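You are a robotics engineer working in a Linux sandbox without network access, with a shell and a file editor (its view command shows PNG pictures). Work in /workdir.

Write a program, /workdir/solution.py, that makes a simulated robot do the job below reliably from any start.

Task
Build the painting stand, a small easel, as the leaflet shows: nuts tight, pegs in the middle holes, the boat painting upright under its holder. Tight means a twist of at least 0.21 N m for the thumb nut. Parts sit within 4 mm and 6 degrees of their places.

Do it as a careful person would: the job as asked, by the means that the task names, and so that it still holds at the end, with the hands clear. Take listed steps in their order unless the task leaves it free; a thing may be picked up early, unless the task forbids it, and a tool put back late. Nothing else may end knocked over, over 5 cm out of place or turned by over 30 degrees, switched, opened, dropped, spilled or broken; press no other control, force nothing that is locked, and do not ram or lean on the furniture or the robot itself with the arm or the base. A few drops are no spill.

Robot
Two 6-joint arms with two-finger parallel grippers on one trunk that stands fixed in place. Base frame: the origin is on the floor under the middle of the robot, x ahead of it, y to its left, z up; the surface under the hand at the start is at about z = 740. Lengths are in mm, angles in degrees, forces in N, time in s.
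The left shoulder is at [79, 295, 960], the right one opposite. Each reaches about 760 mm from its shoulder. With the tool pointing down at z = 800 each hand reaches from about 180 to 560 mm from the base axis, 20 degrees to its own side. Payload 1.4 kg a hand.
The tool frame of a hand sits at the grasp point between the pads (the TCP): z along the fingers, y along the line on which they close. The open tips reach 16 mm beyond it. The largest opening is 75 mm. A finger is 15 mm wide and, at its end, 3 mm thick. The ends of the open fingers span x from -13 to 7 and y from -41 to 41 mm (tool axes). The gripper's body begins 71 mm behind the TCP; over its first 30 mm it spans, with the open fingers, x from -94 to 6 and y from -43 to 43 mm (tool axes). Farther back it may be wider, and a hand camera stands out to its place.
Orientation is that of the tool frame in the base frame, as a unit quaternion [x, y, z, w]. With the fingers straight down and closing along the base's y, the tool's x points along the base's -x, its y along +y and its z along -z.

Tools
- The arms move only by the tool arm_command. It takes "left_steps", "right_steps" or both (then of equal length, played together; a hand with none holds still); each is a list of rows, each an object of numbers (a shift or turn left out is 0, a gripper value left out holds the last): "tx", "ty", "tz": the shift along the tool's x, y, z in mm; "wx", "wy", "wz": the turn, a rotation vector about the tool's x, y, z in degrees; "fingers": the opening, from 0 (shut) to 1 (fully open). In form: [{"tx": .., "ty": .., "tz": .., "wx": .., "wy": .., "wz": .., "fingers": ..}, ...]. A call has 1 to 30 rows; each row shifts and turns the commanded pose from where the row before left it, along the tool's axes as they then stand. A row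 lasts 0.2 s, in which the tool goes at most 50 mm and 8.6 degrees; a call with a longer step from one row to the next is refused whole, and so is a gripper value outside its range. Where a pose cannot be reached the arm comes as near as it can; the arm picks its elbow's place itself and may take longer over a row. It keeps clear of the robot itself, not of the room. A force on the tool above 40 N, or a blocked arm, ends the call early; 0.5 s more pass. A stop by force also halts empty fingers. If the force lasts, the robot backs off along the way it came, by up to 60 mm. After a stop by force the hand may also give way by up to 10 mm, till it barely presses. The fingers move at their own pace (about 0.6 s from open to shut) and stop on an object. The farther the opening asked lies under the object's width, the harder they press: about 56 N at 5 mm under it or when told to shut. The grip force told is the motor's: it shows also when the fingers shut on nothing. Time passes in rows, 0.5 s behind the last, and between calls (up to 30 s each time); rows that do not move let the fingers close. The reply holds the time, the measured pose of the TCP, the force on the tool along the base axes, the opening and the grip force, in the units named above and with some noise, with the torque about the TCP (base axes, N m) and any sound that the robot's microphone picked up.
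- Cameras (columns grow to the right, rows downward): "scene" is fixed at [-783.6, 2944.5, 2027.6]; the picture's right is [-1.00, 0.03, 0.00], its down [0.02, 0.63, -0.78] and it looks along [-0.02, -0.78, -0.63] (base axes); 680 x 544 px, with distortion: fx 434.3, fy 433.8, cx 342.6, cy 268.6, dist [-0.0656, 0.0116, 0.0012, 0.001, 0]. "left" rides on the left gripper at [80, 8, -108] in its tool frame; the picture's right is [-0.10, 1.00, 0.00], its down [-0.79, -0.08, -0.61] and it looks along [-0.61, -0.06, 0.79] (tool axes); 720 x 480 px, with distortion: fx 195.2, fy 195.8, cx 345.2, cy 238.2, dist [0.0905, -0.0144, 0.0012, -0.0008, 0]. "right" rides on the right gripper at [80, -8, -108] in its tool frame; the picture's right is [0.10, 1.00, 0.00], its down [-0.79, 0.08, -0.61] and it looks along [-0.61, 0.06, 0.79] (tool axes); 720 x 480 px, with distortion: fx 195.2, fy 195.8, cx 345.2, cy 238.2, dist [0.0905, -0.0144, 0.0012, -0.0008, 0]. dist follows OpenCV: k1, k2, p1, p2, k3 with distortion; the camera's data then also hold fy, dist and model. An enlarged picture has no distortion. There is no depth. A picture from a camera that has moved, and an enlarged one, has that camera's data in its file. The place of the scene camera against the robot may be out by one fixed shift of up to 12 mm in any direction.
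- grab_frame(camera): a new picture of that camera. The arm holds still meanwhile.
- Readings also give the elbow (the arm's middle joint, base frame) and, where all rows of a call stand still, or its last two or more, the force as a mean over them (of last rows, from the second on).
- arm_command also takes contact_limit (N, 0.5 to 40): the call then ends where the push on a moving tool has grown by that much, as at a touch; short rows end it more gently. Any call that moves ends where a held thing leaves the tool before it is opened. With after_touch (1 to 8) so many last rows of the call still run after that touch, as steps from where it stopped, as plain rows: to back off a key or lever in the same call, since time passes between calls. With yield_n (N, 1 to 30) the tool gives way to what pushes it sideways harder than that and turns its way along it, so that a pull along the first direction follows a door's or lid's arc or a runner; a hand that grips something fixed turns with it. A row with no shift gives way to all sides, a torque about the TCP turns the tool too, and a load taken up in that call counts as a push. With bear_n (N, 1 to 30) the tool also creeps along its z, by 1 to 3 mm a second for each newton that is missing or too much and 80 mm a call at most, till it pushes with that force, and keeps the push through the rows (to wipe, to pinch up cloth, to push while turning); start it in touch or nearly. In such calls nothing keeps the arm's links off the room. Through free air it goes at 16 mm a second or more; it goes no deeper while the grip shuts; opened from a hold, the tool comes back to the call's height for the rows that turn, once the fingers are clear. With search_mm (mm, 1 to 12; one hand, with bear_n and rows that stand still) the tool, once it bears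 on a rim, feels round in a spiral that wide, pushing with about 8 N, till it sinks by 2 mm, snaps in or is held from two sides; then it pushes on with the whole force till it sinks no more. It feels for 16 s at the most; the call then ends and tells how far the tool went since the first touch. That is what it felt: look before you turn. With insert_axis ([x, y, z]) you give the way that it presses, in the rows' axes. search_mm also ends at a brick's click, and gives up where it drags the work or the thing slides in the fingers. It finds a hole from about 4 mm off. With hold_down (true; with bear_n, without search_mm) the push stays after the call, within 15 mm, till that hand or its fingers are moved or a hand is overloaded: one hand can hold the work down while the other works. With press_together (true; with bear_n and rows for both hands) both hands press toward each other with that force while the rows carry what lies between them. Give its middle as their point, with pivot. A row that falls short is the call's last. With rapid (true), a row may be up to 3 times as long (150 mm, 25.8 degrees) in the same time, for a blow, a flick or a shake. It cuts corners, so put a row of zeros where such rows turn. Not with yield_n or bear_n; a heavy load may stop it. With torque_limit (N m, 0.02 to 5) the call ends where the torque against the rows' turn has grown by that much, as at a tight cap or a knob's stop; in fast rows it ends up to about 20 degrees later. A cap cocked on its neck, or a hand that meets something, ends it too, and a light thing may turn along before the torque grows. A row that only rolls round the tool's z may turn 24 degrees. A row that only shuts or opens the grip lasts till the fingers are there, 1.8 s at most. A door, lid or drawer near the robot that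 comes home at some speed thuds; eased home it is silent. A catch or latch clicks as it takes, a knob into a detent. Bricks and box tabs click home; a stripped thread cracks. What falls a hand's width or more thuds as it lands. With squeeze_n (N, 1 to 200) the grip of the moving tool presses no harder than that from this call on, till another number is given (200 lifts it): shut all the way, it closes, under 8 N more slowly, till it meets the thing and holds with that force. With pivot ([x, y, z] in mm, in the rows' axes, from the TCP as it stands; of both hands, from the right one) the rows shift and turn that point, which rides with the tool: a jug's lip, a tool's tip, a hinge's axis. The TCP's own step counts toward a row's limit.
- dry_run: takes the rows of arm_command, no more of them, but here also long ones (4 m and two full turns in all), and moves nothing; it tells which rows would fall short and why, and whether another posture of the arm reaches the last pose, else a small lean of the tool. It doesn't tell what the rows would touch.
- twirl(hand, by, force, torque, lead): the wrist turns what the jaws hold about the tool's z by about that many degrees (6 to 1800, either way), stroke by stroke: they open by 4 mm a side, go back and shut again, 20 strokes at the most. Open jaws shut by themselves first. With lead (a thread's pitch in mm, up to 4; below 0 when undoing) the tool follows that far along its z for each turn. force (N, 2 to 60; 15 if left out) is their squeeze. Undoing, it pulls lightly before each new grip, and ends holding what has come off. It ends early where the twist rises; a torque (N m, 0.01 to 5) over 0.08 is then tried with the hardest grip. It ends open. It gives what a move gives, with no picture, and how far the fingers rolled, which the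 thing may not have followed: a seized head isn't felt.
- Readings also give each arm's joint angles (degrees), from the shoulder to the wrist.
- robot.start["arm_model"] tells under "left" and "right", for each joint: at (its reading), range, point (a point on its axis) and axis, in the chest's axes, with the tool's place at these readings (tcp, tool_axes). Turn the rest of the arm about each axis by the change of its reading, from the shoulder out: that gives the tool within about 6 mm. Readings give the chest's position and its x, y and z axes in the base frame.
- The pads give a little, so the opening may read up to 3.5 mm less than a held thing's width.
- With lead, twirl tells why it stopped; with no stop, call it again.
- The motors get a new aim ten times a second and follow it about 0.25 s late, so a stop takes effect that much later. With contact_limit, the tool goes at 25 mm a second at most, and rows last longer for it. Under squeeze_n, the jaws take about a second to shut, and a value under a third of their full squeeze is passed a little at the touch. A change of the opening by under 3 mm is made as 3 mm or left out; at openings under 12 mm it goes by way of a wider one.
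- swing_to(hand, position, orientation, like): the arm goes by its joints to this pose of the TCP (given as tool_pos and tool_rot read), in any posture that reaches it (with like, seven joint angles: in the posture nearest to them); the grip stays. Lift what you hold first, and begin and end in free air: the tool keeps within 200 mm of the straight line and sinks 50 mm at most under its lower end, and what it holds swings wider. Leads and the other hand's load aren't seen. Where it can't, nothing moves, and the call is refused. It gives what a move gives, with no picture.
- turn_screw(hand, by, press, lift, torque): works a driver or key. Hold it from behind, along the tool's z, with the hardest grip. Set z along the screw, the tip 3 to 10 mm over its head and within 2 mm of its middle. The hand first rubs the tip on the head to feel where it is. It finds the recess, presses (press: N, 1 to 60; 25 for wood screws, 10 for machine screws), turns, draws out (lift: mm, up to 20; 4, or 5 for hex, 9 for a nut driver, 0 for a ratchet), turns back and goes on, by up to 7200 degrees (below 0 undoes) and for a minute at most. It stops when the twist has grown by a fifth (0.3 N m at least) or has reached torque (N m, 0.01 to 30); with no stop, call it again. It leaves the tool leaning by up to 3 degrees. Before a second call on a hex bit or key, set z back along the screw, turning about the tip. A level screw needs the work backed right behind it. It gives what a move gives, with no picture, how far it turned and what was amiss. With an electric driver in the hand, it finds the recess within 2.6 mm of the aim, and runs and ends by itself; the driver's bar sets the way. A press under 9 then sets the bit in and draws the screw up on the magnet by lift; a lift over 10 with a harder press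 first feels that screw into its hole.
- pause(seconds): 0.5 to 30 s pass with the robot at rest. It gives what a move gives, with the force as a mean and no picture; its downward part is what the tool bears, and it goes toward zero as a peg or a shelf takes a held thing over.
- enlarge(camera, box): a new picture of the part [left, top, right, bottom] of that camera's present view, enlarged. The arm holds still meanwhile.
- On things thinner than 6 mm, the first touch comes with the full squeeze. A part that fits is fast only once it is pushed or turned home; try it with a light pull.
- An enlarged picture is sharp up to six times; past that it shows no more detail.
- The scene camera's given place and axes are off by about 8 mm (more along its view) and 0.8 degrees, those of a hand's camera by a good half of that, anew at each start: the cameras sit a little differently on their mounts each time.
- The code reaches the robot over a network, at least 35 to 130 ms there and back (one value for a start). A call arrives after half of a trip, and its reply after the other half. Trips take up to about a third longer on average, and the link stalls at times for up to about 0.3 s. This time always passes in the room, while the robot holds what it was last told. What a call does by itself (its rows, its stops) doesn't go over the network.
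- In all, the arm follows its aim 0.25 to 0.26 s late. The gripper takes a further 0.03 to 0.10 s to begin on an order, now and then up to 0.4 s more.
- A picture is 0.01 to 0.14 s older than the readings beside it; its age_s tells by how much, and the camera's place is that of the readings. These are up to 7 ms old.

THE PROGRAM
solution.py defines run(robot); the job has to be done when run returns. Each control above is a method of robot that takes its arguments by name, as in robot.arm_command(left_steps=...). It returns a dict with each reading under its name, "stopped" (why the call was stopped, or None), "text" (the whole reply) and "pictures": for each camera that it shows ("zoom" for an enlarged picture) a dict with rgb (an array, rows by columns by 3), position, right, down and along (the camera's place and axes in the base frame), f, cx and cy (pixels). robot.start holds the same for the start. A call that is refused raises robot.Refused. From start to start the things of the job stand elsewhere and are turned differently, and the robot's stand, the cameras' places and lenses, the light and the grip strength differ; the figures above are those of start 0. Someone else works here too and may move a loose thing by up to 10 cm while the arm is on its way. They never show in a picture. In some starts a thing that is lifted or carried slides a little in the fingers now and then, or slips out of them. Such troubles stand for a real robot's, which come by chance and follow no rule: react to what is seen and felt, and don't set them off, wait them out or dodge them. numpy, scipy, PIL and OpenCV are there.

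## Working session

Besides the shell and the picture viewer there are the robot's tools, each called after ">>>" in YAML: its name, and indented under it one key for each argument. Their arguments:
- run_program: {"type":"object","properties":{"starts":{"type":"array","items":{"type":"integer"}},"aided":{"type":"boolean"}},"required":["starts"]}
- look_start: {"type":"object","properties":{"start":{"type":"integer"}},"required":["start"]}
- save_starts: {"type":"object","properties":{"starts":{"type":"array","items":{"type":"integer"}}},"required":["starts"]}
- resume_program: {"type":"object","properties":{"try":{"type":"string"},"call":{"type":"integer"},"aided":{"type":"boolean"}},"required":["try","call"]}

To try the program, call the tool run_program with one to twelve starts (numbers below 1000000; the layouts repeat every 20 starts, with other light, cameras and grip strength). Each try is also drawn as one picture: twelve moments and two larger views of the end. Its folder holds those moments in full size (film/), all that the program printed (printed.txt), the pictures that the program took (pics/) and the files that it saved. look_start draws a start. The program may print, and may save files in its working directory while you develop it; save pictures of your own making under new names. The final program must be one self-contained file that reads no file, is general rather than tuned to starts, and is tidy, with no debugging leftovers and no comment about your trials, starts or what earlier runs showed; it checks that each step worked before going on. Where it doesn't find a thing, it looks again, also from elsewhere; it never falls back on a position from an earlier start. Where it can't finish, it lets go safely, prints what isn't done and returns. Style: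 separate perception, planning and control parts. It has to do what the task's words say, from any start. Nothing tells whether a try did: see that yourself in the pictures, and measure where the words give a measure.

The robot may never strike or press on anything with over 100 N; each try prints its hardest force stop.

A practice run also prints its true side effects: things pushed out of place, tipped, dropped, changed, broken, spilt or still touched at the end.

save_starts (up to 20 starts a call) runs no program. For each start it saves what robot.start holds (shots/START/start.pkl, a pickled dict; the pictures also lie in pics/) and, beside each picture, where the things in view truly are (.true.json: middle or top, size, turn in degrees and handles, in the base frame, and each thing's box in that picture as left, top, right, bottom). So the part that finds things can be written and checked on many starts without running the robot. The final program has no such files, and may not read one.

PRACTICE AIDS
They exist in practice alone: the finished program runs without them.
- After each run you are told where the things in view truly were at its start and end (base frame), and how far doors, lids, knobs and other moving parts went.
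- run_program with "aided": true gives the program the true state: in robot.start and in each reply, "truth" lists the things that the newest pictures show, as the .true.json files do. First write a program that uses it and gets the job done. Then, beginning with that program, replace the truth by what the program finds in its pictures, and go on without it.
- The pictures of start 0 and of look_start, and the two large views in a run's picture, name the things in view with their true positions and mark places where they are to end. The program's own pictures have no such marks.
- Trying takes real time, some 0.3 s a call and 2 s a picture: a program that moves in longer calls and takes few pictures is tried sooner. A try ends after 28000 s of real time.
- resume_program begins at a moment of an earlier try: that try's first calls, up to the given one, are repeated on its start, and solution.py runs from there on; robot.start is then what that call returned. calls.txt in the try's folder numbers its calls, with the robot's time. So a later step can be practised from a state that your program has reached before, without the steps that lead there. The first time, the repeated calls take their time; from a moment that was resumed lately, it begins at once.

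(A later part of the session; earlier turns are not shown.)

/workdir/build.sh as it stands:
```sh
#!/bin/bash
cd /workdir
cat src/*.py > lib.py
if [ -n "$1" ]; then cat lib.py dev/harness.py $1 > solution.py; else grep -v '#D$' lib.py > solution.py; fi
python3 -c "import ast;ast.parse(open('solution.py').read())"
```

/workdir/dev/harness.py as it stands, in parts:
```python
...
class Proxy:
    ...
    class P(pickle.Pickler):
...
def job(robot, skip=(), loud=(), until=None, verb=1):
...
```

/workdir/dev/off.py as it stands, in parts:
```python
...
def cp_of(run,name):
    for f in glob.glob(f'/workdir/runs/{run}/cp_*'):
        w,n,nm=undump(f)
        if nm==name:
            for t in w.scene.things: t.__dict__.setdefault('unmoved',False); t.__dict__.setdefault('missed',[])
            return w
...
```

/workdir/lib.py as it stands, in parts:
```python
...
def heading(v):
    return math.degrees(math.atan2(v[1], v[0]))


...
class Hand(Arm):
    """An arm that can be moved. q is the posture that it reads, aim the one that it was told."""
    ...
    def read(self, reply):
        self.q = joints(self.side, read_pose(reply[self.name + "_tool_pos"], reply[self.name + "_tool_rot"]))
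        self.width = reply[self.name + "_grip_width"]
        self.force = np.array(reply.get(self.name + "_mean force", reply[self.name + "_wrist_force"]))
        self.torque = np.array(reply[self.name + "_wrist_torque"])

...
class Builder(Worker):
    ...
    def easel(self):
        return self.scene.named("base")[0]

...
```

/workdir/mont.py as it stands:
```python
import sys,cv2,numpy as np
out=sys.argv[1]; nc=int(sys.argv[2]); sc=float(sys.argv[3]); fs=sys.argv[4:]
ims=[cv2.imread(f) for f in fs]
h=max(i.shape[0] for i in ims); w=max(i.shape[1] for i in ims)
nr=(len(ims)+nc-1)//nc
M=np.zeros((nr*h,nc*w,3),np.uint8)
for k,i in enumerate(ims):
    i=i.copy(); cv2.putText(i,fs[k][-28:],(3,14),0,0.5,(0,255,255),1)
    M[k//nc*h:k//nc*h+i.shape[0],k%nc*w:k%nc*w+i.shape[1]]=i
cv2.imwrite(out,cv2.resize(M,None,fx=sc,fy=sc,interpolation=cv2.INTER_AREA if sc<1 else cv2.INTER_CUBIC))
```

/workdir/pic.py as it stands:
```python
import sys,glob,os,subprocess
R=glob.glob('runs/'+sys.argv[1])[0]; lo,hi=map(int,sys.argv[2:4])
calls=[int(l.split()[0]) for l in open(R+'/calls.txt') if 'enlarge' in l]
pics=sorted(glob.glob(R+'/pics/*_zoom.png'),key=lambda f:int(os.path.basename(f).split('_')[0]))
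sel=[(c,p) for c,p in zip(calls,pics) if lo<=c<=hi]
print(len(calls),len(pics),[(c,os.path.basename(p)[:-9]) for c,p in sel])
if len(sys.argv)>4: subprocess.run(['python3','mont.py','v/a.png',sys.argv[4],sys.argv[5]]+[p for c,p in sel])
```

```bash
cd /workdir/runs; for a in "044_start42 s65" "046_start72 s93" "046_start68 s219"; do set -- $a; grep -A4 -B2 "^  $2 " $1/log.txt | cut -c1-150; echo; done; cd ..; python3 mont.py v/a.png 3 0.5 runs/044_start42/s65.jpg runs/046_start72/s93.jpg runs/046_start68/s219.jpg
cd runs; python3 - <<'E'
import glob,re,collections
st=collections.defaultdict(list)
for f in sorted(glob.glob('04[7-9]_*/log.txt')+glob.glob('059_*/log.txt')):
    L=open(f).read().split('\n')
    for i,l in enumerate(L):
        m=re.match(r'  s\d+ \w (\w+)\* ([\d.]+)/(\d+)',l)
        if m and 'base ' not in l:
            v=max(float(x) for x in re.findall(r'\* ([\d.]+)/',l))
            st[m[1]].append((v,int(m[3]),l.endswith('NO'),f[:3]+'_'+f[9:-8]+':'+l.split()[0]))
for k,v in st.items():
    v.sort()
    print(k,len(v),'NO:',sum(x[2] for x in v),[f'{a}/{b} {d}' for a,b,c,d in v if c and b>=40][:10])
E
```

```text
  s64 l rail 0.47/289 [ 1.9 -0.5  0.3 -0.6 -0.3  0.1] x2 
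  colours 0.47
  s65 l rail* 0.23/177 [0.4 0.  1.6 0.2 0.3 0.1] rail* 0.22/181 [ 0.3  0.2  1.1 -0.4 -1.2  0.2] x-1 NO
  width 23.0
  s66 l rail* 0.41/152 [0.9 0.2 0.7 0.5 0.3 0.1] x0 
  s67 l base 0.68/156 [-0.6 -1.1  0.4  0.3  0.3 -0.3] rail* 0.41/152 [ 0.   0.1  0.1  0.1 -0.1  0. ] x1 
  s68 r base 0.66/679 [ 2.5  0.7  2.2 -0.3  0.3  0.1] rail* 0.60/197 [ 0.7  3.5  0.2  0.2 -0.5  0.3] x6 

[541] take rail right m=6.3 last=True at [356. 261. 759.] z=[ 1.  6. -8.] w=24.0 skew=0
  s92 r rail 0.45/203 [-3.5 -3.3 -2.8  0.1 -0.1 -0.3] x4 
  s93 r rail* 0.29/156 [-1.9  0.2  3.2 -0.   0.   0.5] rail* 0.29/156 [-2.   0.1  3.4 -0.1 -0.1  0.5] x-1 NO
  width 23.2
  s94 r rail* 0.25/167 [ 2.3  1.2  1.2 -0.2  0.1  1. ] rail* 0.25/167 [ 2.3  1.2  1.2 -0.2  0.1  1. ] x-1 NO
  s95 r base 0.64/433 [-1.   1.1  0.9  0.3 -0.   0. ] rail* 0.30/116 [-3.5  0.3  2.7  0.4  0.6  0.4] rail* 0.32/115 [-3.8 -0.2  2.7  0.3  0.7  0.2] x1
  s96 l base 0.63/479 [ 0.2  0.6 -2.   0.  -0.1 -0.2] rail* 0.52/221 [ 1.2 -1.3 -2.1 -1.3  0.2  1.1] x3 

  s218 r holder 0.56/269 [ 1.1  2.6 -0.1  0.   0.3  2.3] x2 
  colours 0.42
  s219 r holder* 0.34/214 [-2.9  0.2  0.2 -0.1 -0.   0.1] holder* 0.33/215 [-2.9  0.2  0.2 -0.1  0.   0.1] x-1 NO
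  width 51.0
  s220 r holder* 0.25/206 [-1.8 -0.2  0.5 -0.4 -0.3  0.3] holder* 0.24/206 [-2.1 -0.1  0.5 -0.4 -0.2  0.4] x-1 NO
  s221 r base 0.23/250 [ 0.7 -1.4  0.9  0.  -0.3  0.1] base 0.24/250 [ 0.8 -1.3  1.   0.  -0.3  0.1] holder* 0.26/138 [-1.5 -0.3  0.5 -0.5 -0.3  0.2] 
  s222 l base 0.46/289 [ 1.3  0.2 -1.1  1.5 -0.2 -0.3] holder* 0.67/149 [ 0.7 -1.1  0.1  0.2 -0.2 -0.3] x8 

nut 225 NO: 1 []
base 64 NO: 1 ['0.23/530 047_85:s3']
upright 242 NO: 2 ['0.26/120 059_135:s28', '0.37/105 047_94:s13']
rail 110 NO: 22 ['0.17/96 059_139:s35', '0.19/74 059_139:s42', '0.21/87 059_139:s36', '0.23/138 047_96:s30', '0.26/166 048_116:s29', '0.26/202 049_105:s38', '0.28/208 049_105:s34', '0.3/189 049_128:s29', '0.31/141 059_127:s31', '0.31/163 047_91:s26']
mast 116 NO: 0 []
peg 186 NO: 2 ['0.33/61 047_85:s101', '0.37/96 047_91:s91']
ledge 95 NO: 21 ['0.32/134 048_104:s105', '0.32/134 059_127:s109', '0.32/149 048_116:s114', '0.32/158 059_124:s96', '0.32/171 048_104:s98', '0.33/149 048_104:s112', '0.34/123 059_127:s132', '0.34/128 048_100:s95', '0.34/146 049_123:s113', '0.34/148 047_81:s105']
painting 134 NO: 0 []
holder 102 NO: 12 ['0.26/218 048_119:s150', '0.29/190 059_120:s149', '0.29/239 048_104:s142', '0.3/193 049_123:s149', '0.31/201 059_120:s145', '0.31/213 048_102:s156', '0.32/207 048_119:s154', '0.32/230 048_104:s146', '0.33/188 048_100:s134', '0.33/225 059_122:s253']
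```

View /workdir/v/a.png

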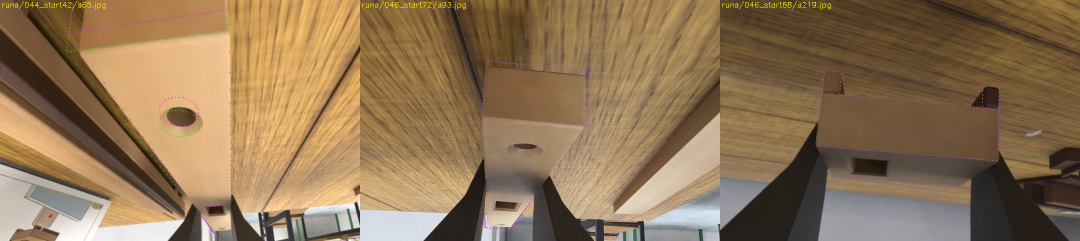

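```bash
cd /workdir/runs; awk '/CP right peg/{f=1} f' 059_start127/log.txt | grep -v '^    \[' | cut -c1-165 | awk '/CP ledge/{exit} 1' | sed -n '1,200p' | awk '/result ledge/{g=1} g' | head -50
```

```text
result ledge [ 3.6 -2.4  0.4] [ 2.4 -2.8 -0.8]
Trouble: the ledge does not sit in its place
  s126 r base 0.04/753 [-0.2  2.1  0.3  0.1  0.3  1. ] base 0.04/774 [ 2.5  4.2  0.4 -0.5  0.3  0.6] x-1 NO
[864] search base[331. -17. 908.]
Trouble: the base is not to be found
[920] search base[331. -17. 908.]
Trouble: the base is not to be found
[976] search base[331. -17. 908.]
Trouble: the base is not to be found
[1024] search base[331. -17. 908.]
  s127 r base 0.49/509 [ 1.4 -2.7  3.4 -0.   0.  -0.5] x8 
  s128 r base 0.56/819 [ 2.2  1.2  2.   0.  -0.2 -0.2] x15 
  s129 r base 0.51/679 [-0.3 -2.   3.3  0.1  0.2  0.1] ledge 0.49/498 [-3.6 -0.8  3.1 -4.9 -1.5  0.1] x12 
  s130 r base 0.30/609 [-1.   1.9 -1.1 -0.1  0.2  0. ] base 0.30/609 [-1.3  1.9 -1.2 -0.1  0.2 -0. ] ledge 0.32/198 [ 2.1 -1.4  2.2  0.3 -0.4 -0.5] ledge 0.36/199 [ 
  s131 r base 0.49/534 [ 1.1  1.9 -3.7 -0.8 -0.8 -0.2] ledge 0.59/514 [ 4.2  0.7 -2.7 -0.4 -0.9 -0.5] x36 
result ledge [-1.4 -1.   0.4] [-4.7 -1.8 -0. ]
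  s132 l ledge* 0.34/123 [-0.2 -2.3 -0.4 -0.6  0.3 -0.2] ledge* 0.31/133 [  0.9   0.7 -10.5   0.2  -1.6  -0.5] x-1 NO
  s133 l base 0.54/587 [-1.7  2.   0.2 -0.2  0.3  0.3] ledge* 0.32/139 [-0.3  0.7  0.4  0.3  1.   0. ] ledge* 0.38/118 [-0.7 -2.2  9.4  0.   0.6 -0.1] x2 NO
  s134 r base 0.48/649 [ 3.6  0.2 -2.4 -0.1 -0.5 -0.6] ledge* 0.58/484 [ 4.4  1.7 -2.3  0.1 -0.9 -0.6] x7 
  s135 r base 0.45/761 [-1.8  1.1  1.   0.4  0.5  0.2] ledge* 0.26/139 [-0.9 -0.5  2.3  0.4  0.2  0.4] ledge* 0.27/139 [-1.1 -0.5  2.3  0.4  0.2  0.4] x8 NO
  s136 r base 0.39/682 [ 0.6 -0.7 -1.4  0.1 -0.4 -0.1] ledge* 0.54/515 [-0.6  0.5 -1.2  0.1 -0.3  0.2] x12 
  s137 l ledge* 0.40/150 [-0.3 -3.2 -0.1 -0.2 -0.3  0.3] x15 
  s138 l base 0.61/529 [ 1.   1.5  0.6  0.3 -0.  -0.1] ledge* 0.37/149 [ 0.1 -0.6  0.6 -0.  -0.4 -0.1] x2 
  pushed -1.2 
  s139 r base 0.47/516 [ 0.1 -0.9 -0.3 -0.2 -0.  -0. ] ledge* 0.46/635 [-0.4  2.4  1.3 -0.4 -0.5 -0.1] x7 
  s140 r base 0.52/652 [-0.5  0.6  0.8  0.6  0.1  0.1] ledge* 0.38/182 [-0.9  0.7  1.3  0.9 -0.1  0.2] x16 
  centre [-1.  -1.4 -1.3 -1.  -1.6  2.5]
  s141 r base 0.51/661 [-1.1 -2.9  3.3  0.2  0.3  0.2] ledge 0.50/495 [-4.  -3.2  2.3  0.6 -0.2  0.7] x8 
  s142 r base 0.52/530 [ 0.5  0.9 -1.9 -0.5 -0.4 -0.2] ledge 0.59/524 [ 2.4  0.2 -1.5 -0.3 -0.4 -0.3] x16 
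result ledge [-1.7 -0.8 -0.3] [ 0.5 -0.6  0.5]
```

```bash
cd /workdir; python3 - <<'E'
import sys,os
os.chdir('dev'); exec(open('off.py').read())
for n in ('survey','base','left upright','right upright','rail','left nut','right nut','mast','left peg','right peg','ledge','painting'):
    w=cp_of('059_start124',n); P=w.easel.pose; print(n,P[:2,3].round(),round(heading(P[:3,0])),end='; ')
E
```

```text
survey [405.  41.] 99; base [340.  45.] -104; left upright [341.  45.] -104; right upright [340.  45.] -104; rail [340.  45.] -104; left nut [341.  51.] -103; right nut [339.  50.] -103; mast [337.  52.] -103; left peg [340.  49.] -103; right peg [341.  51.] -103; ledge [340.  50.] -103; painting [478. 119.] -105; 
```

```bash
cd /workdir/runs; awk '/CP right press/{f=1} f' 059_start124/log.txt | cut -c1-170 | awk '/CP painting/{exit} 1' | head -70; cd ..; python3 mont.py v/a.png 3 0.6 runs/059_start127/s12{5,6,7}.jpg
```

```text
CP right press call=830 t=1576
  s113 r painting 0.68/215 [ 1.2  1.  -0.6  0.5  0.  -0.5] x3 
[832] take painting right m=12.6 last=True at [ 485. -296.  893.] z=[ 2.  8. -6.] w=16.0 skew=0
  s114 r painting 0.65/140 [ 0.1  0.  -1.7 -0.6  0.1  0.9] x3 
  s115 r painting* 0.68/145 [ 0.6 -0.  -1.3  0.1 -0.2  0.7] x1 
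  width 15.5
  s116 r painting* 0.52/100 [-2.  -0.2  0.3  0.1  0.1 -0.1] x1 
  s117 r base 0.45/613 [-0.9 -0.1  0.4 -0.3 -0.2 -0.4] painting* 0.43/180 [-2.1 -0.1 -0.1  0.1 -0.5 -0.2] x3 
  s118 l base 0.42/999 [ 2.1  1.1 -0.5 -0.5  0.6  0. ] painting* 0.46/151 [ 3.6  1.9 -0.4  0.1 -0.5 -0.1] x9 
  s119 l base 0.40/1156 [-1.4 -0.7  0.2  0.1 -0.6 -0.4] painting* 0.63/130 [-2.5  1.  -0.1  0.3  0.1  0.3] x23 
    [0.6 0.3 8.8] 0 [ 0.2  1.2 -1.2]
    [1.6 0.1 2.6] 0 [-7.4  7.1  4.4]
    [-0.3 -0.1  0. ] 0 [-1.6  2.8  0.9]
    [-0.1  0.3 -0.3] 0 [ 4.9 -4.4 -2.4]
    [ 0.5 -0.2 -1.3] 2 [ 7.5 -6.3 -4.6]
    [ 0.6 -0.4 -1.7] 3 [ 4.4 -2.6 -0.3]
  s120 r painting* 0.46/85 [ 1.3 -0.6 -1.3  0.2 -1.1  0.7] x2 
  s121 r base 0.42/508 [-0.1  0.7  0.2  0.6 -0.3  0.1] painting* 0.55/82 [ 0.3  0.1  0.2 -0.1  0.4  0. ] x2 
  pushed -1.9 
  s122 l base 0.39/893 [-0.8 -0.   0.3 -0.2  0.6  0.2] painting* 0.55/191 [-2.5  0.1  1.5  0.3  0.2 -0.7] x7 
  s123 l base 0.43/901 [-1.2  0.2  0.3 -0.2 -0.4 -0.1] painting* 0.73/167 [-0.8  0.2 -0.1  0.1  0.5  0.1] x13 
  centre [-0.3 -0.1 -0.5 -0.3 -0.8  0.8]
  s124 l base 0.43/938 [ 0.8 -0.6  0.  -0.2  0.1 -0.2] painting 0.61/222 [ 0.6 -2.2  0.1  0.8  0.3 -0.2] x1 
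  s125 l base 0.43/1087 [ 1.1  0.2  0.5 -0.   0.1  0. ] painting 0.43/157 [ 1.7 -1.4  0.4  0.8  0.7  0.3] x11 
result painting [-0.6  0.  -0.4] [ 1.5  0.3 -0.1]
```

View /workdir/v/a.png

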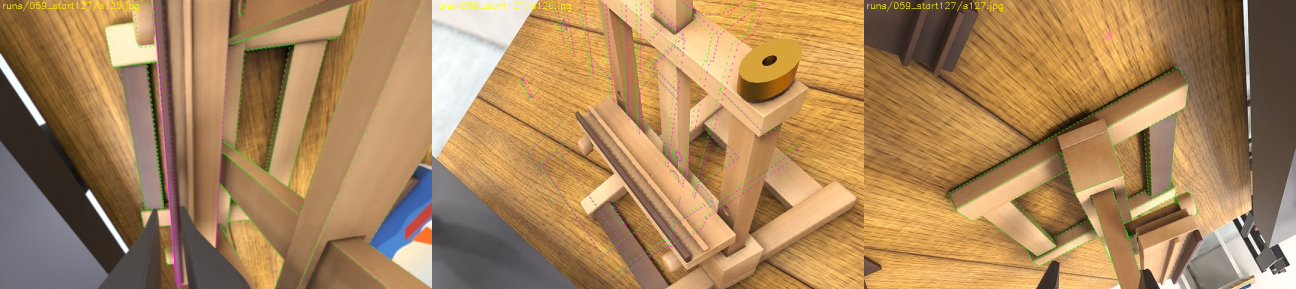

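```bash
cd /workdir/runs; awk '/CP ledge/{f=1} f' 059_start124/log.txt | cut -c1-170 | awk '/CP right press/{print;exit} 1' | head -30; cd ..; python3 pic.py 059_start127 855 880; sed -n 855,868p runs/059_start127/calls.txt | tr '\n' ';'; cd dev; python3 - <<'E'
exec(open('off.py').read())
for n in ('right peg','ledge'):
    w=cp_of('059_start127',n); P=w.easel.pose; print(n,P[:2,3].round(),round(heading(P[:3,0])))
for n in ('left press','right press'):
    w=cp_of('059_start124',n); P=w.easel.pose; print(n,P[:2,3].round(),round(heading(P[:3,0])))
E
```

```text
CP ledge call=776 t=1445
  s105 l base 0.44/626 [ 0.  -0.8  3.1  0.4  0.1 -0.1] x6 
  [791] stopped: stopped in row 9 (left hand): the arm was blocked; the commanded pose is now the measured one
  shoved left [101.7  42.3 102.8] [-0.3 -0.9 -0.2]
  s106 l base 0.05/603 [-0.7 -0.9  0.5  0.  -0.4  0.2] base 0.05/614 [ 1.3  1.  -0.6  0.1  0.4  1.2] x-1 NO
CP left press call=795 t=1484
  s107 r base 0.07/570 [ 1.8 -0.2 -0.1 -0.4 -0.1 -0.9] base 0.08/522 [-9.8 -2.4 -1.  -0.7  0.5 -1.7] x-1 NO
  s108 l base 0.04/1036 [-0.8 -1.   0.8 -0.1 -0.   0. ] base 0.06/1043 [  1.3 -11.5  -6.7  -0.6   0.    2. ] x-1 NO
[801] search base[341.  50. 909.]
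  s109 l base 0.52/691 [-4.7  1.8  3.5 -0.3  0.  -1.1] x14 
  s110 l base 0.49/756 [ 1.3 -0.4  2.5 -0.1  0.2  0.1] x13 
  s111 l base 0.52/501 [-2.8 -0.1  0.  -0.   0.   0.1] x5 
  shoved right [ 2.3 -0.2 -1.7] [ 0.6 -0.  -0.8]
  s112 r base 0.38/579 [-0.7  0.6  2.6 -0.3 -0.2  0.4] x10 
CP right press call=830 t=1576
241 241 [(856, '914'), (857, '915'), (864, '922'), (867, '925'), (870, '928'), (873, '931'), (876, '934'), (880, '938')]
855 1477.1 s arm_command;856 1477.2 s enlarge;857 1483.5 s enlarge;858 1485.1 s arm_command;859 1491.3 s arm_command;860 1492.3 s arm_command;861 1493.6 s arm_command;862 1494.4 s arm_command;863 1495.8 s arm_command;864 1495.9 s enlarge;865 1498.0 s arm_command;866 1498.8 s arm_command;867 1498.8 s enlarge;868 1500.2 s arm_command;right peg [330. -18.] -105
ledge [329. -18.] -105
left press [340.  50.] -103
right press [478. 117.] -105
```

```bash
cd /workdir/runs; python3 - <<'E'
import numpy as np
np.set_printoptions(precision=1,suppress=True,linewidth=200)
for run,lo,hi in (('059_start124',776,795),('059_start127',858,868)):
    calls=[l.split() for l in open(run+'/calls.txt')]
    D=np.loadtxt(run+'/lead.txt')
    n=[int(c[0]) for c in calls if c[3]=='arm_command']
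    print(run,len(n),len(D))
    # align from the end
    k=sum(c>hi for c in n); m=sum(lo<=c<=hi for c in n)
    sel=D[len(D)-k-m-1:len(D)-k+4]
    for r in sel: print(int(r[0]),r[1:7],r[7:13],r[13:16])
E
```

```text
059_start124 772 739
1 [ 53.   19.  103.5  54.4  89.6 -49.4] [ 0.1 -0.1  0.9 -1.3 -0.   0.1] [ 0.3 -1.5  2.4]
1 [ 53.2  18.9 103.8  54.2  89.6 -49.4] [-0.1  0.4  0.9 -0.7 -0.7  0.2] [ 0.  -1.   2.6]
1 [ 53.1  19.  103.7  54.3  89.8 -49.3] [-0.1  0.3  0.4 -0.5 -0.4  0. ] [0.5 1.  0.9]
-1 [ 57.3 -65.6 160.6  27.   91.5  81.4] [ 0.4  0.6 -0.  -0.1  0.5  0.1] [-2.5 -1.7 -3.6]
-1 [ 56.  -65.5 161.7  26.3  90.8  80.5] [ 0.1  1.  -0.1 -0.7 -0.2  0.1] [-0.7  1.2  1.4]
-1 [ 15.7 -51.9 161.3  25.2  47.2 -72.5] [ 0.4 -0.3  0.3 -0.1  0.3  0.8] [ 1.9 -2.5 -3.6]
-1 [ 57.5 -27.1 116.   57.6  83.  -87.5] [ 0.8  0.4 -0.7  0.4  0.9  0.6] [-0.4 -1.  -4.5]
-1 [ 90.3  42.3  93.8  30.1 159.   -7.5] [-0.   0.3 -0.7  0.6  0.5  0.2] [-0.6  3.6  0.5]
1 [ 53.1  19.3 103.6  54.5  89.7 -49.4] [-0.  -0.1  0.5 -0.7 -0.4  0.1] [-1.3  1.6  0.5]
1 [ 53.   17.8  96.5  63.7  89.7 -49.3] [-0.1 -0.9  0.1 -0.1 -0.4 -0.1] [ 1.2 -0.5 -2. ]
-1 [ 97.1  28.1 100.5  18.9 170.8  26.7] [-38.1 -62.4  24.   26.8 -69.5  24.4] [-1.6  2.5 -0.2]
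-1 [ 84.7   8.7 100.7  35.5 152.2  18.2] [ -6.4 -21.2   8.9  24.1 -37.8 -16.5] [-0.8  7.3  2. ]
-1 [ 84.6   8.6 100.5  36.2 151.9  18.4] [-107.3   -7.9   -1.2   43.7  -61.9  -33.1] [ 0.2 -1.2  0. ]
-1 [ 84.6   8.8 100.3  36.7 152.   18.7] [-107.3   -8.1   -0.9   43.3  -62.   -33.5] [ 0.5  0.4 -1.4]
1 [ 53.   17.5  96.5  63.6  89.6 -49.3] [ 16.6 -19.6  49.4 -34.8  50.5  75. ] [ 1.8 -1.5  0. ]
1 [ 53.   17.5  96.5  63.6  89.6 -49.3] [ 14.  -19.4  49.7 -39.8  51.   70.8] [ 2.3 -2.1 -0.4]
1 [ 18.9  -1.  129.9   4.2  66.7   2.5] [ 60.3 -18.8  64.9 -21.4 124.2  87.2] [-4.9  0.7 -0.4]
1 [  8.2  21.2 136.3 -87.   41.   50.5] [116.1 -39.7  73.3  86.4 222.9  53.7] [-4.1  0.3 -0.1]
1 [  7.8  21.3 135.1 -88.1  38.8  49.6] [149.5 -81.9  89.1 172.6 291.8   1.1] [-11.5  -1.1   3. ]
1 [  7.6  21.1 134.8 -88.1  38.6  49.5] [ 183.  -124.5  105.4  258.9  360.4  -52.8] [-3.2 -0.4 -2. ]
1 [ 35.1 -26.3 154.3  23.9  74.    6.7] [ 188.9 -119.8  102.2  233.2  393.7  -64. ] [ 4.8 -0.8  0.9]
059_start127 973 925
1 [ 59.8  28.5  85.7  60.8  85.6 -44.5] [-0.2 -0.9  0.3 -0.1 -0.1 -0.1] [ 3.5 -8.2  0.1]
1 [ 59.9  28.1  86.4  60.4  85.6 -44.6] [-0.2 -0.6 -0.2  0.1 -0.1 -0. ] [-5.   6.7 -4.1]
1 [ 60.   28.1  85.7  60.5  85.6 -44.6] [-0.2 -0.5  0.   0.2  0.   0.1] [-1.3  2.2 -2. ]
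1 [ 60.   28.1  85.7  60.5  85.6 -44.6] [-0.2 -0.5  0.1  0.2  0.1  0.2] [-0.8  1.7 -2.3]
1 [ 60.   28.1  86.   60.5  85.6 -44.6] [-0.2 -0.3 -0.1  0.2  0.1  0.3] [-1.   2.7 -1.9]
1 [ 60.   28.2  85.9  60.6  85.6 -44.3] [-0.2 -0.2  0.5 -0.4  0.1  0.3] [-1.1  0.4 -1.9]
1 [ 60.   28.7  86.1  60.9  85.3 -44.2] [-0.2 -0.3  0.4 -0.4 -0.3  0.2] [-4.4  7.6 -2.9]
1 [ 60.2  28.6  87.3  59.3  85.3 -44.2] [-0.2 -0.3  0.2 -0.1 -0.   0.3] [-0.6  1.6  0.4]
1 [ 60.2  28.3  88.   58.5  85.4 -44.2] [-0.2 -0.1  0.3 -0.6  0.3  0.3] [ 2.1 -1.8  1.8]
1 [ 60.2  28.2  88.2  58.4  85.3 -44. ] [-0.1  0.5  0.3 -0.  -0.3  0.2] [0.7 0.2 1.1]
1 [ 60.1  28.2  88.3  58.2  85.1 -44. ] [ 0.   0.7  0.5  0.1 -0.5  0.3] [0.2 1.2 1.8]
1 [ 60.1  28.3  88.2  58.4  85.1 -44. ] [ 0.   0.3  0.5 -0.1 -0.3  0.3] [ 0.6 -0.9  1.3]
-1 [ 37.5 -59.9 140.6  55.8  78.6  69.9] [ 0.3  0.5  0.1 -0.7  0.1  0.3] [ 4.1 -1.8  3.2]
-1 [ 82.1 -55.3 141.6  57.  118.7  70.8] [ 0.8  0.5 -0.5  0.6  0.8  1. ] [-0.1  0.  -1.4]
```

```bash
cd /workdir; cat > dev/t14.py <<'E'
_cmd = Hand.command
N = [0]
def _c(h, rows, **k):
    if N[0] >= 4: raise SystemExit
    N[0] += 1
    print('CMD', h.name, len(rows), 'from', h.q, 'other', h.other.q)
    print('  dry:', h.robot.dry_run(**{h.name + '_steps': rows})['text'][:420])
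    r = _cmd(h, rows, **k)
    print('  to', h.q, r[h.name + '_joint angles'], [x[:300] for x in r['text'].split('\n') if not x.startswith(('left_', 'right_', 'time', 'chest'))][:3])
    return r
Hand.command = _c
_tr = Hand.travel
def _t2(h, path, *a):
    print('PATH', h.name, np.array(path)); return _tr(h, path, *a)
Hand.travel = _t2
def run(robot):
    try: job(robot, until='left press')
    except SystemExit: pass
E
./build.sh dev/t14.py
```

```text
(no output)
```

>>> resume_program:
  try: "059_start124"
  call: 776

```text
start 124: the program ran to its end; ended at 1451 s after 8 calls; force stops 0; side effects: none; picture: runs/060_start124/film.png
truly, at the start (base frame, mm): easel base middle [406.0, 44.0, 775.0], turned 98.0 degrees; easel upright middle [278.0, 350.0, 749.0], turned 1.0 degrees; ledge peg middle [298.0, -162.0, 758.0], turned -87.0 degrees; easel upright middle [323.0, 343.0, 749.0], turned 2.0 degrees; ledge peg middle [301.0, -223.0, 758.0], turned -87.0 degrees; easel mast middle [204.0, 387.0, 746.0], turned 3.0 degrees; cross rail middle [375.0, 340.0, 747.0], turned -92.0 degrees; canvas ledge middle [460.0, 343.0, 755.0], turned -93.0 degrees; canvas holder middle [256.0, -371.0, 751.0], turned 89.0 degrees; boat painting middle [498.0, -240.0, 836.0], turned -101.0 degrees; thumb nut middle [218.0, 152.0, 747.0], turned -11.0 degrees; thumb nut middle [401.0, -287.0, 747.0], turned -65.0 degrees; peg rest middle [295.0, -192.0, 749.0], turned -87.0 degrees; slotted rest middle [498.0, -240.0, 755.0], turned -101.0 degrees; leaflet middle [690.0, 331.0, 873.0], turned -81.0 degrees
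truly, at the end (base frame, mm): easel base middle [343.0, 53.0, 775.0], turned -103.0 degrees; easel upright middle [320.0, -44.0, 871.0], turned 77.0 degrees; ledge peg middle [332.0, 158.0, 844.0], turned -92.0 degrees; easel upright middle [366.0, 150.0, 871.0], turned 77.0 degrees; ledge peg middle [286.0, -36.0, 844.0], turned -115.0 degrees; easel mast middle [350.0, 51.0, 920.0], turned -103.0 degrees; cross rail middle [355.0, 50.0, 962.0], turned -103.0 degrees; canvas ledge middle [309.0, 61.0, 857.0], turned -103.0 degrees; canvas holder middle [256.0, -371.0, 751.0], turned 89.0 degrees; boat painting middle [498.0, -240.0, 836.0], turned -101.0 degrees; thumb nut middle [380.0, 147.0, 976.0], turned 63.0 degrees; thumb nut middle [334.0, -47.0, 976.0], turned -37.0 degrees; peg rest middle [290.0, -190.0, 749.0], turned -86.0 degrees; slotted rest middle [498.0, -240.0, 755.0], turned -101.0 degrees
  36.2 151.9  18.4] [84.6, 8.7, 0.0, 100.5, 36.3, 152.0, 18.5] ['right hand out of reach, approached as far as the arm can: row 1 (row 1: the arm would meet the other arm; short by 12.0 mm and 1.0 degrees)', "right joints allow a turn about the tool's z of: [0.0, -140.0]"]
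CMD right 3 from [ 84.6   8.6 100.5  36.2 151.9  18.4] other [ 53.   17.8  96.4  63.8  89.7 -49.3]
  dry: right hand would fall short: row 1, 2 (row 1: the arm would meet the other arm; short by 11.0 mm and 4.0 degrees; no clear posture reaches the last pose from here)
  to [ 84.6   8.6 100.5  36.2 151.9  18.4] [84.6, 8.7, 0.0, 100.5, 36.3, 152.0, 18.5] ['right hand out of reach, approached as far as the arm can: row 1 (row 1: the arm would meet the other arm; short by 11.0 mm and 4.0 degrees)', "right joints allow a turn about the tool's z of: [0.0, -140.0]"]
PATH right [[ 79.2 -13.4 110.2  60.9 146.7  28.1]
 [ 68.8 -19.1 108.9  60.5 145.5  24.2]
 [-22.7   0.7  99.4  79.9  90.  -14.7]]
CMD right 28 from [ 84.6   8.6 100.5  36.2 151.9  18.4] other [ 53.   17.8  96.4  63.8  89.7 -49.3]
  dry: right hand would fall short: row 1, 2, 3, 4, 5, 6, 7, 8, 9, 10, 11, 12, 13, 14, 15, 16, 17, 18, 19, 20, 21, 22, 23, 24, 25, 26, 27 (row 1: the arm would meet the other arm; short by 10.0 mm and 1.0 degrees; another posture of the arm reaches the last pose)
  to [ 84.6   8.8 100.3  36.6 152.   18.7] [84.6, 8.7, 0.0, 100.5, 36.3, 152.0, 18.5] ['right hand out of reach, approached as far as the arm can: row 1 (row 1: the arm would meet the other arm; short by 10.0 mm and 1.0 degrees)', "right joints allow a turn about the tool's z of: [0.0, -140.0]"]
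PATH left [[ 49.9 -21.3 159.4  19.7 137.5  27.1]
 [ 72.  -10.3 154.2  29.1 140.   29.4]
 [ 69.7  -2.1 145.8  28.8 140.1  25.7]]
CMD left 30 from [ 53.   17.8  96.4  63.8  89.7 -49.3] other [ 84.6   8.8 100.3  36.6 152.   18.7]
  dry: left hand would fall short: row 2, 3, 4, 5, 6, 7, 8, 9, 10, 11, 12, 13, 14, 15, 16, 17, 18, 19, 20, 21, 23, 24, 25, 26, 27, 28, 29, 30 (row 2: the arm would meet the other arm; short by 3.0 mm and 2.0 degrees; no clear posture reaches the last pose from here; it does with the tool turned by [-19.0, 0.0, -23.0] degrees about the base axes)
  to [ 53.   17.5  96.4  63.6  89.6 -49.3] [53.0, 17.5, 0.0, 96.4, 63.7, 89.7, -49.4] ['left hand out of reach, approached as far as the arm can: row 2 (row 2: the arm would meet the other arm; short by 3.0 mm and 2.0 degrees)', "left joints allow a turn about the tool's z of: [0.0, -180.0]"]
```

```bash
cd /workdir; head -14 runs/060_start124/printed.txt | cut -c1-520; cd runs; python3 - <<'E'
import glob,numpy as np
np.set_printoptions(precision=0,suppress=True,linewidth=200)
for f in sorted(glob.glob('04[3-9]_*/lead.txt')+glob.glob('059_*/lead.txt')):
    D=np.loadtxt(f,ndmin=2); big=np.flatnonzero(np.abs(D[:,7:13]).max(1)>12)
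    if len(big): print(f[:-9],len(D),len(big),big[:8],int(D[big[0],0]),D[big[0],1:7],D[big[0],7:13])
E
```

```text
resume 059_start124/cp_1445.4_283.6.pkl 0
PATH right [[ 78.3  -5.5 106.8  42.4 144.2   8. ]
 [ 73.  -18.3 105.6  48.4 137.9  22.2]
 [ 52.8 -16.8  97.   71.3 129.1   2. ]
 [-22.7   0.7  99.4  79.9  90.  -14.7]]
CMD right 30 from [ 84.6   8.6 100.6  36.2 151.9  18.4] other [ 53.   17.8  96.4  63.7  89.7 -49.3]
  dry: right hand would fall short: row 1, 2, 3, 4, 5, 6, 7, 8, 9, 10, 11, 12, 13, 14, 15, 16, 17, 18, 19, 20, 21, 22, 23, 24, 25, 26, 27, 28, 29, 30 (row 1: the arm would meet the other arm; short by 12.0 mm and 1.0 degrees; another posture of the arm reaches the last pose)
  to [ 84.6   8.6 100.5  36.2 151.9  18.4] [84.6, 8.7, 0.0, 100.5, 36.3, 152.0, 18.5] ['right hand out of reach, approached as far as the arm can: row 1 (row 1: the arm would meet the other arm; short by 12.0 mm and 1.0 degrees)', "right joints allow a turn about the tool's z of: [0.0, -140.0]"]
CMD right 3 from [ 84.6   8.6 100.5  36.2 151.9  18.4] other [ 53.   17.8  96.4  63.8  89.7 -49.3]
  dry: right hand would fall short: row 1, 2 (row 1: the arm would meet the other arm; short by 11.0 mm and 4.0 degrees; no clear posture reaches the last pose from here)
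  to [ 84.6   8.6 100.5  36.2 151.9  18.4] [84.6, 8.7, 0.0, 100.5, 36.3, 152.0, 18.5] ['right hand out of reach, approached as far as the arm can: row 1 (row 1: the arm would meet the other arm; short by 11.0 mm and 4.0 degrees)', "right joints allow a turn about the tool's z of: [0.0, -140.0]"]
PATH right [[ 79.2 -13.4 110.2  60.9 146.7  28.1]
 [ 68.8 -19.1 108.9  60.5 145.5  24.2]
 [-22.7   0.7  99.4  79.9  90.  -14.7]]
044_start42 1198 9 [103 104 136 137 156 157 158 229] 1 [ 65.  22.  99.  20. 129.  37.] [  1.   6.   5.   9. -13.   5.]
046_start68 1002 3 [898 899 901] -1 [ 82. -39. 162.  12. 136.  11.] [ -3.  47. -12. -43. -17. -69.]
046_start78 948 18 [179 180 181 182 183 184 185 186] -1 [ 42.  38.  47.  82.  67. -51.] [ -0.   6. -12.  10.   0.  -0.]
049_start105 1028 3 [751 752 753] -1 [123.  31.  67.  66. 126.  73.] [-22.   4.   5.  11.  24.  26.]
059_start124 739 13 [603 604 605 606 607 608 609 610] -1 [ 97.  28. 101.  19. 171.  27.] [-38. -62.  24.  27. -70.  24.]
059_start127 925 45 [655 656 657 660 661 662 663 667] -1 [-123.  -47.  135.  209.   95.  158.] [ 140.   -1.   31. -193.  -45. -227.]
```

```bash
cd /workdir; ls; wc -l src/*; cat build.sh; cat src/70_hand.py
```

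```text
build.sh
dev
final_052.py
lib.py
mont.py
pic.py
pics
runs
shots
solution.py
src
src_v11
start0
tl.py
v
   192 src/10_geometry.py
    87 src/20_kit.py
    92 src/30_arm.py
   135 src/40_view.py
    94 src/42_fit.py
   174 src/44_estimate.py
   122 src/46_find.py
   305 src/50_scene.py
   159 src/60_plan.py
   298 src/62_grasp.py
    42 src/64_steps.py
    81 src/66_spots.py
   206 src/70_hand.py
   254 src/80_skills.py
   447 src/85_build.py
    29 src/90_job.py
  2717 total
#!/bin/bash
cd /workdir
cat src/*.py > lib.py
if [ -n "$1" ]; then cat lib.py dev/harness.py $1 > solution.py; else grep -v '#D$' lib.py > solution.py; fi
python3 -c "import ast;ast.parse(open('solution.py').read())"


# =============================================================================
# Control: moving one hand
# =============================================================================

FIELD = np.array([(110.0, 0.0), (590.0, 400.0)])  # the part of a hand camera's picture that is of use


class Trouble(Exception):
    """A step cannot be finished as things stand."""


class Slipped(Trouble):
    """The load has left the fingers."""


def read_pose(position, quaternion):
    pose = shift(*position)
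    pose[:3, :3] = Rotation.from_quat(quaternion).as_matrix()
    return pose


def camera_pose(picture):
    return frame(picture["right"], picture["along"], picture["position"])


def eased(count):
    share = np.arange(1, count + 1) / count
    return share * share * (3 - 2 * share)


class Hand(Arm):
    """An arm that can be moved. q is the posture that it reads, aim the one that it was told."""

    LAG = 0.6                                     # degrees that friction leaves between the two
    STIFFNESS = np.repeat((1.4, 0.175), 3)        # N m for a degree between the two

    def __init__(self, robot, name, at_rest):
        picture = robot.grab_frame(camera=name)["pictures"][name]
        tool = read_pose(at_rest[name + "_tool_pos"], at_rest[name + "_tool_rot"])
        super().__init__(SIDE[name], inv(tool) @ camera_pose(picture))
        self.robot, self.name, self.lens = robot, name, View(picture, None)
        self.other, self.load, self.bound = None, None, ()
        self.read(at_rest)
        self.aim, self.opening, self.span, self.slipped = self.q, self.width, 0.0, False

    def read(self, reply):
        self.q = joints(self.side, read_pose(reply[self.name + "_tool_pos"], reply[self.name + "_tool_rot"]))
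        self.width = reply[self.name + "_grip_width"]
        self.force = np.array(reply.get(self.name + "_mean force", reply[self.name + "_wrist_force"]))
        self.torque = np.array(reply[self.name + "_wrist_torque"])

    @property
    def holds(self):
        return self.load is not None and not self.slipped and self.width > self.span - 3

    @property
    def lag(self):
        """The part of the aim's lead that only overcomes friction."""
        return np.clip(self.aim - self.q, -self.LAG, self.LAG)

    def lean(self, force, point):
        """The lead at which the soft joints exert just this force, through this point."""
        screws = self.slopes(self.q)[:, :6].T
        speeds = screws[:, :3] + np.cross(np.radians(screws[:, 3:]), point)
        return np.degrees(speeds @ force) / 1000 / self.STIFFNESS

    def rows(self, postures):
        poses = links(self.side, np.array([self.aim, *postures]))[-1]
        return [dict(zip(("tx", "ty", "tz", "wx", "wy", "wz"), to_step(step).tolist()))
                for step in inv(poses[:-1]) @ poses[1:]]

    def paced(self, postures):
        """These postures, with more of them in between where one row would step too far."""
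        corners = np.array([self.aim, *postures])
        poses = links(self.side, corners)[-1]
        counts = [int(max(mm / 48, degrees / 8.4)) + 1 for mm, degrees in map(gap, poses[:-1], poses[1:])]
        return np.vstack([np.linspace(a, b, count + 1)[1:] for a, b, count in zip(corners, corners[1:], counts)])

    def command(self, rows, **options):
        reply = self.robot.arm_command(**{self.name + "_steps": rows}, **options)
        self.read(reply)
        self.other.read(reply)
        return reply

    def play(self, postures, opening=None, **options):
        """Aim at these postures, one a row. Returns why that was stopped, or None."""
        postures = self.paced(postures)
        for first in range(0, len(postures), 30):
            part = postures[first:first + 30]
            rows = self.rows(part)
            if opening is not None:
                self.opening, rows[0]["fingers"] = opening, float(np.clip(opening / WIDEST, 0, 1))
            stopped = self.command(rows, **options)["stopped"]
            self.aim = self.q if stopped else part[-1]
            if stopped and self.load and "left the tool" in stopped:
                self.slipped = True
                raise Slipped(f"the {self.load.kind.name} has slipped out of the fingers")
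            if stopped:
                return stopped
        return None

    def sweep(self, start, end):
        """The postures, one a row, of a smooth move by the joints."""
        poses = links(self.side, np.linspace(start, end, 9))[-1]
        rows = 8 * max(max(mm / 44, degrees / 7.8) for mm, degrees in map(gap, poses[:-1], poses[1:]))
        return start + np.outer(eased(math.ceil(1.5 * max(rows, np.abs(end - start).max() / 11)) + 1), end - start)

    def travel(self, path, opening=None):
        """Go through free air by these postures."""
        corners = [self.aim, *path]
        stopped = self.play(np.vstack([self.sweep(a, b) for a, b in zip(corners, corners[1:])]), opening)
        self.aim = self.q + self.lag
        return stopped

    def line(self, tool, stride=12.0, rest=0, roughly=False):
        """Go straight to a true pose, by at most stride mm a row, and rest there for some rows;
        roughly is only as near to it as the joints allow."""
        start = self.tool()
        mm, degrees = gap(start, tool)
        count = math.ceil(1.5 * max(mm / stride, degrees / 6)) + (mm > 4)
        way = self.solve(np.array([blend(start, tool, share) for share in [*eased(max(count, 1)), *[1] * rest]]))
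        if leeway(way).min() < 0 and not roughly:
            raise Trouble(f"the {self.name} hand cannot reach there")
        return self.play(np.clip(way, *LIMITS) + self.aim - self.q)

    def withdraw(self):
        """Draw the open fingers back from what lies between them."""
        self.line(backed(self.tool(), 45), roughly=True)

    def press(self, tool, lead):
        """Aim beyond a true pose near by, by this lead of the joints."""
        aim = self.solve(tool) + lead
        if leeway(aim) < 0:
            raise Trouble(f"the {self.name} hand cannot reach there")
        self.play([*self.sweep(self.aim, aim), aim])

    def miss(self, tool, points, way=np.zeros(3)):
        """How far these points of the tool are off from where a true pose has them, across a way."""
        off = apply(self.tool(), points) - apply(tool, points)
        return np.linalg.norm(off - np.outer(off @ way, way), axis=1).max()

    def glide(self, tool, points, way, stages, within=0.6, tries=6):
        """Come up to a true pose against a way, stopping at these distances from it, so that friction
        stays on one side of the joints; then nudge the hand till these points of it are in line."""
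        for out in stages:
            self.line(shift(*way * out) @ tool)
        for _ in range(tries):
            if self.miss(tool, points, way) < within:
                break
            self.line(blend(self.tool(), shift(*way * stages[-1]) @ tool, 0.7))

    def shove(self, tool, way, most):
        """Push with the fingertips by short steps against a way, till a little past a true pose or with the most force."""
        force, lag = 0, self.lag
        for _ in range(20):
            before = self.tool()[:3, 3]
            out = (before - tool[:3, 3]) @ way
            if out < -3 or force > most:
                break
            self.press(shift(*way * (out - 3)) @ tool, lag + self.lean(-force * way, apply(self.tool(), PAD)))
            force += 2 * ((before - self.tool()[:3, 3]) @ way < 1.2)
        self.relax()

    def wiggle(self, way, radius):
        """Keep pushing, and go twice round a circle across a way, with a little twist about it."""
        tool, phase = self.tool(), np.linspace(0, 4 * np.pi, 21)[1:]
        size = radius * np.minimum(1, 2 * np.sin(phase / 4))
        circle = shift(size * np.cos(phase), size * np.sin(phase)) @ turn(Z, 0.4 * size * np.sin(1.5 * phase))
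        self.play(self.solve(about(frame(np.roll(way, 1), way, apply(tool, PAD)), circle) @ tool) + self.aim - self.q)

    def relax(self):
        """Stop pushing on whatever is touched."""
        lead = self.aim - self.q
        self.play(self.sweep(self.aim, self.aim - lead + np.clip(lead, -0.3, 0.3)))

    def grip(self, opening, **options):
        return self.play([self.aim] * 2, opening, **options)

    def may_go(self, tool):
        """Whether the robot would let the hand go straight to a true pose."""
        rows = self.rows([self.solve(tool) + self.aim - self.q])
        return "fall short" not in self.robot.dry_run(**{self.name + "_steps": rows})["text"]

    def pinch(self, tool, squeeze):
        """Go in to a true pose from just before it, and shut the fingers there; a little farther
        out if the robot would not let the hand come so near to its trunk."""
        tool = next((out for out in shift(x=np.arange(0, 5, 1.5)) @ tool if self.may_go(shift(x=-2.5) @ out)), tool)
        self.glide(tool, [PAD], way_out(tool), (18, 5, 0), within=1.0, tries=2)
        self.grip(0, squeeze_n=squeeze)

    def picture(self, box):
        """An enlarged picture, placed by what is known of the arm's errors."""
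        picture = self.robot.enlarge(camera=self.name, box=[float(edge) for edge in box])["pictures"]["zoom"]
        self.q = joints(self.side, camera_pose(picture) @ inv(self.seat))
        return Shot(picture, self, (self, self.other))

    def picture_of(self, points, border=15.0):
        """An enlarged picture of what lies this near to these points."""
        self.lens.pose = self.tool() @ self.mount()
        pixels = self.lens.project(np.vstack([points + border * way for way in (X, Y, Z, -X, -Y, -Z)]))
        pixels = np.clip(pixels, *FIELD)
        size = np.maximum(np.ptp(pixels, axis=0), (150, 110))
        middle = np.clip((pixels.min(0) + pixels.max(0)) / 2, FIELD[0] + size / 2, FIELD[1] - size / 2)
        return self.picture(np.r_[middle - size / 2, middle + size / 2])
```

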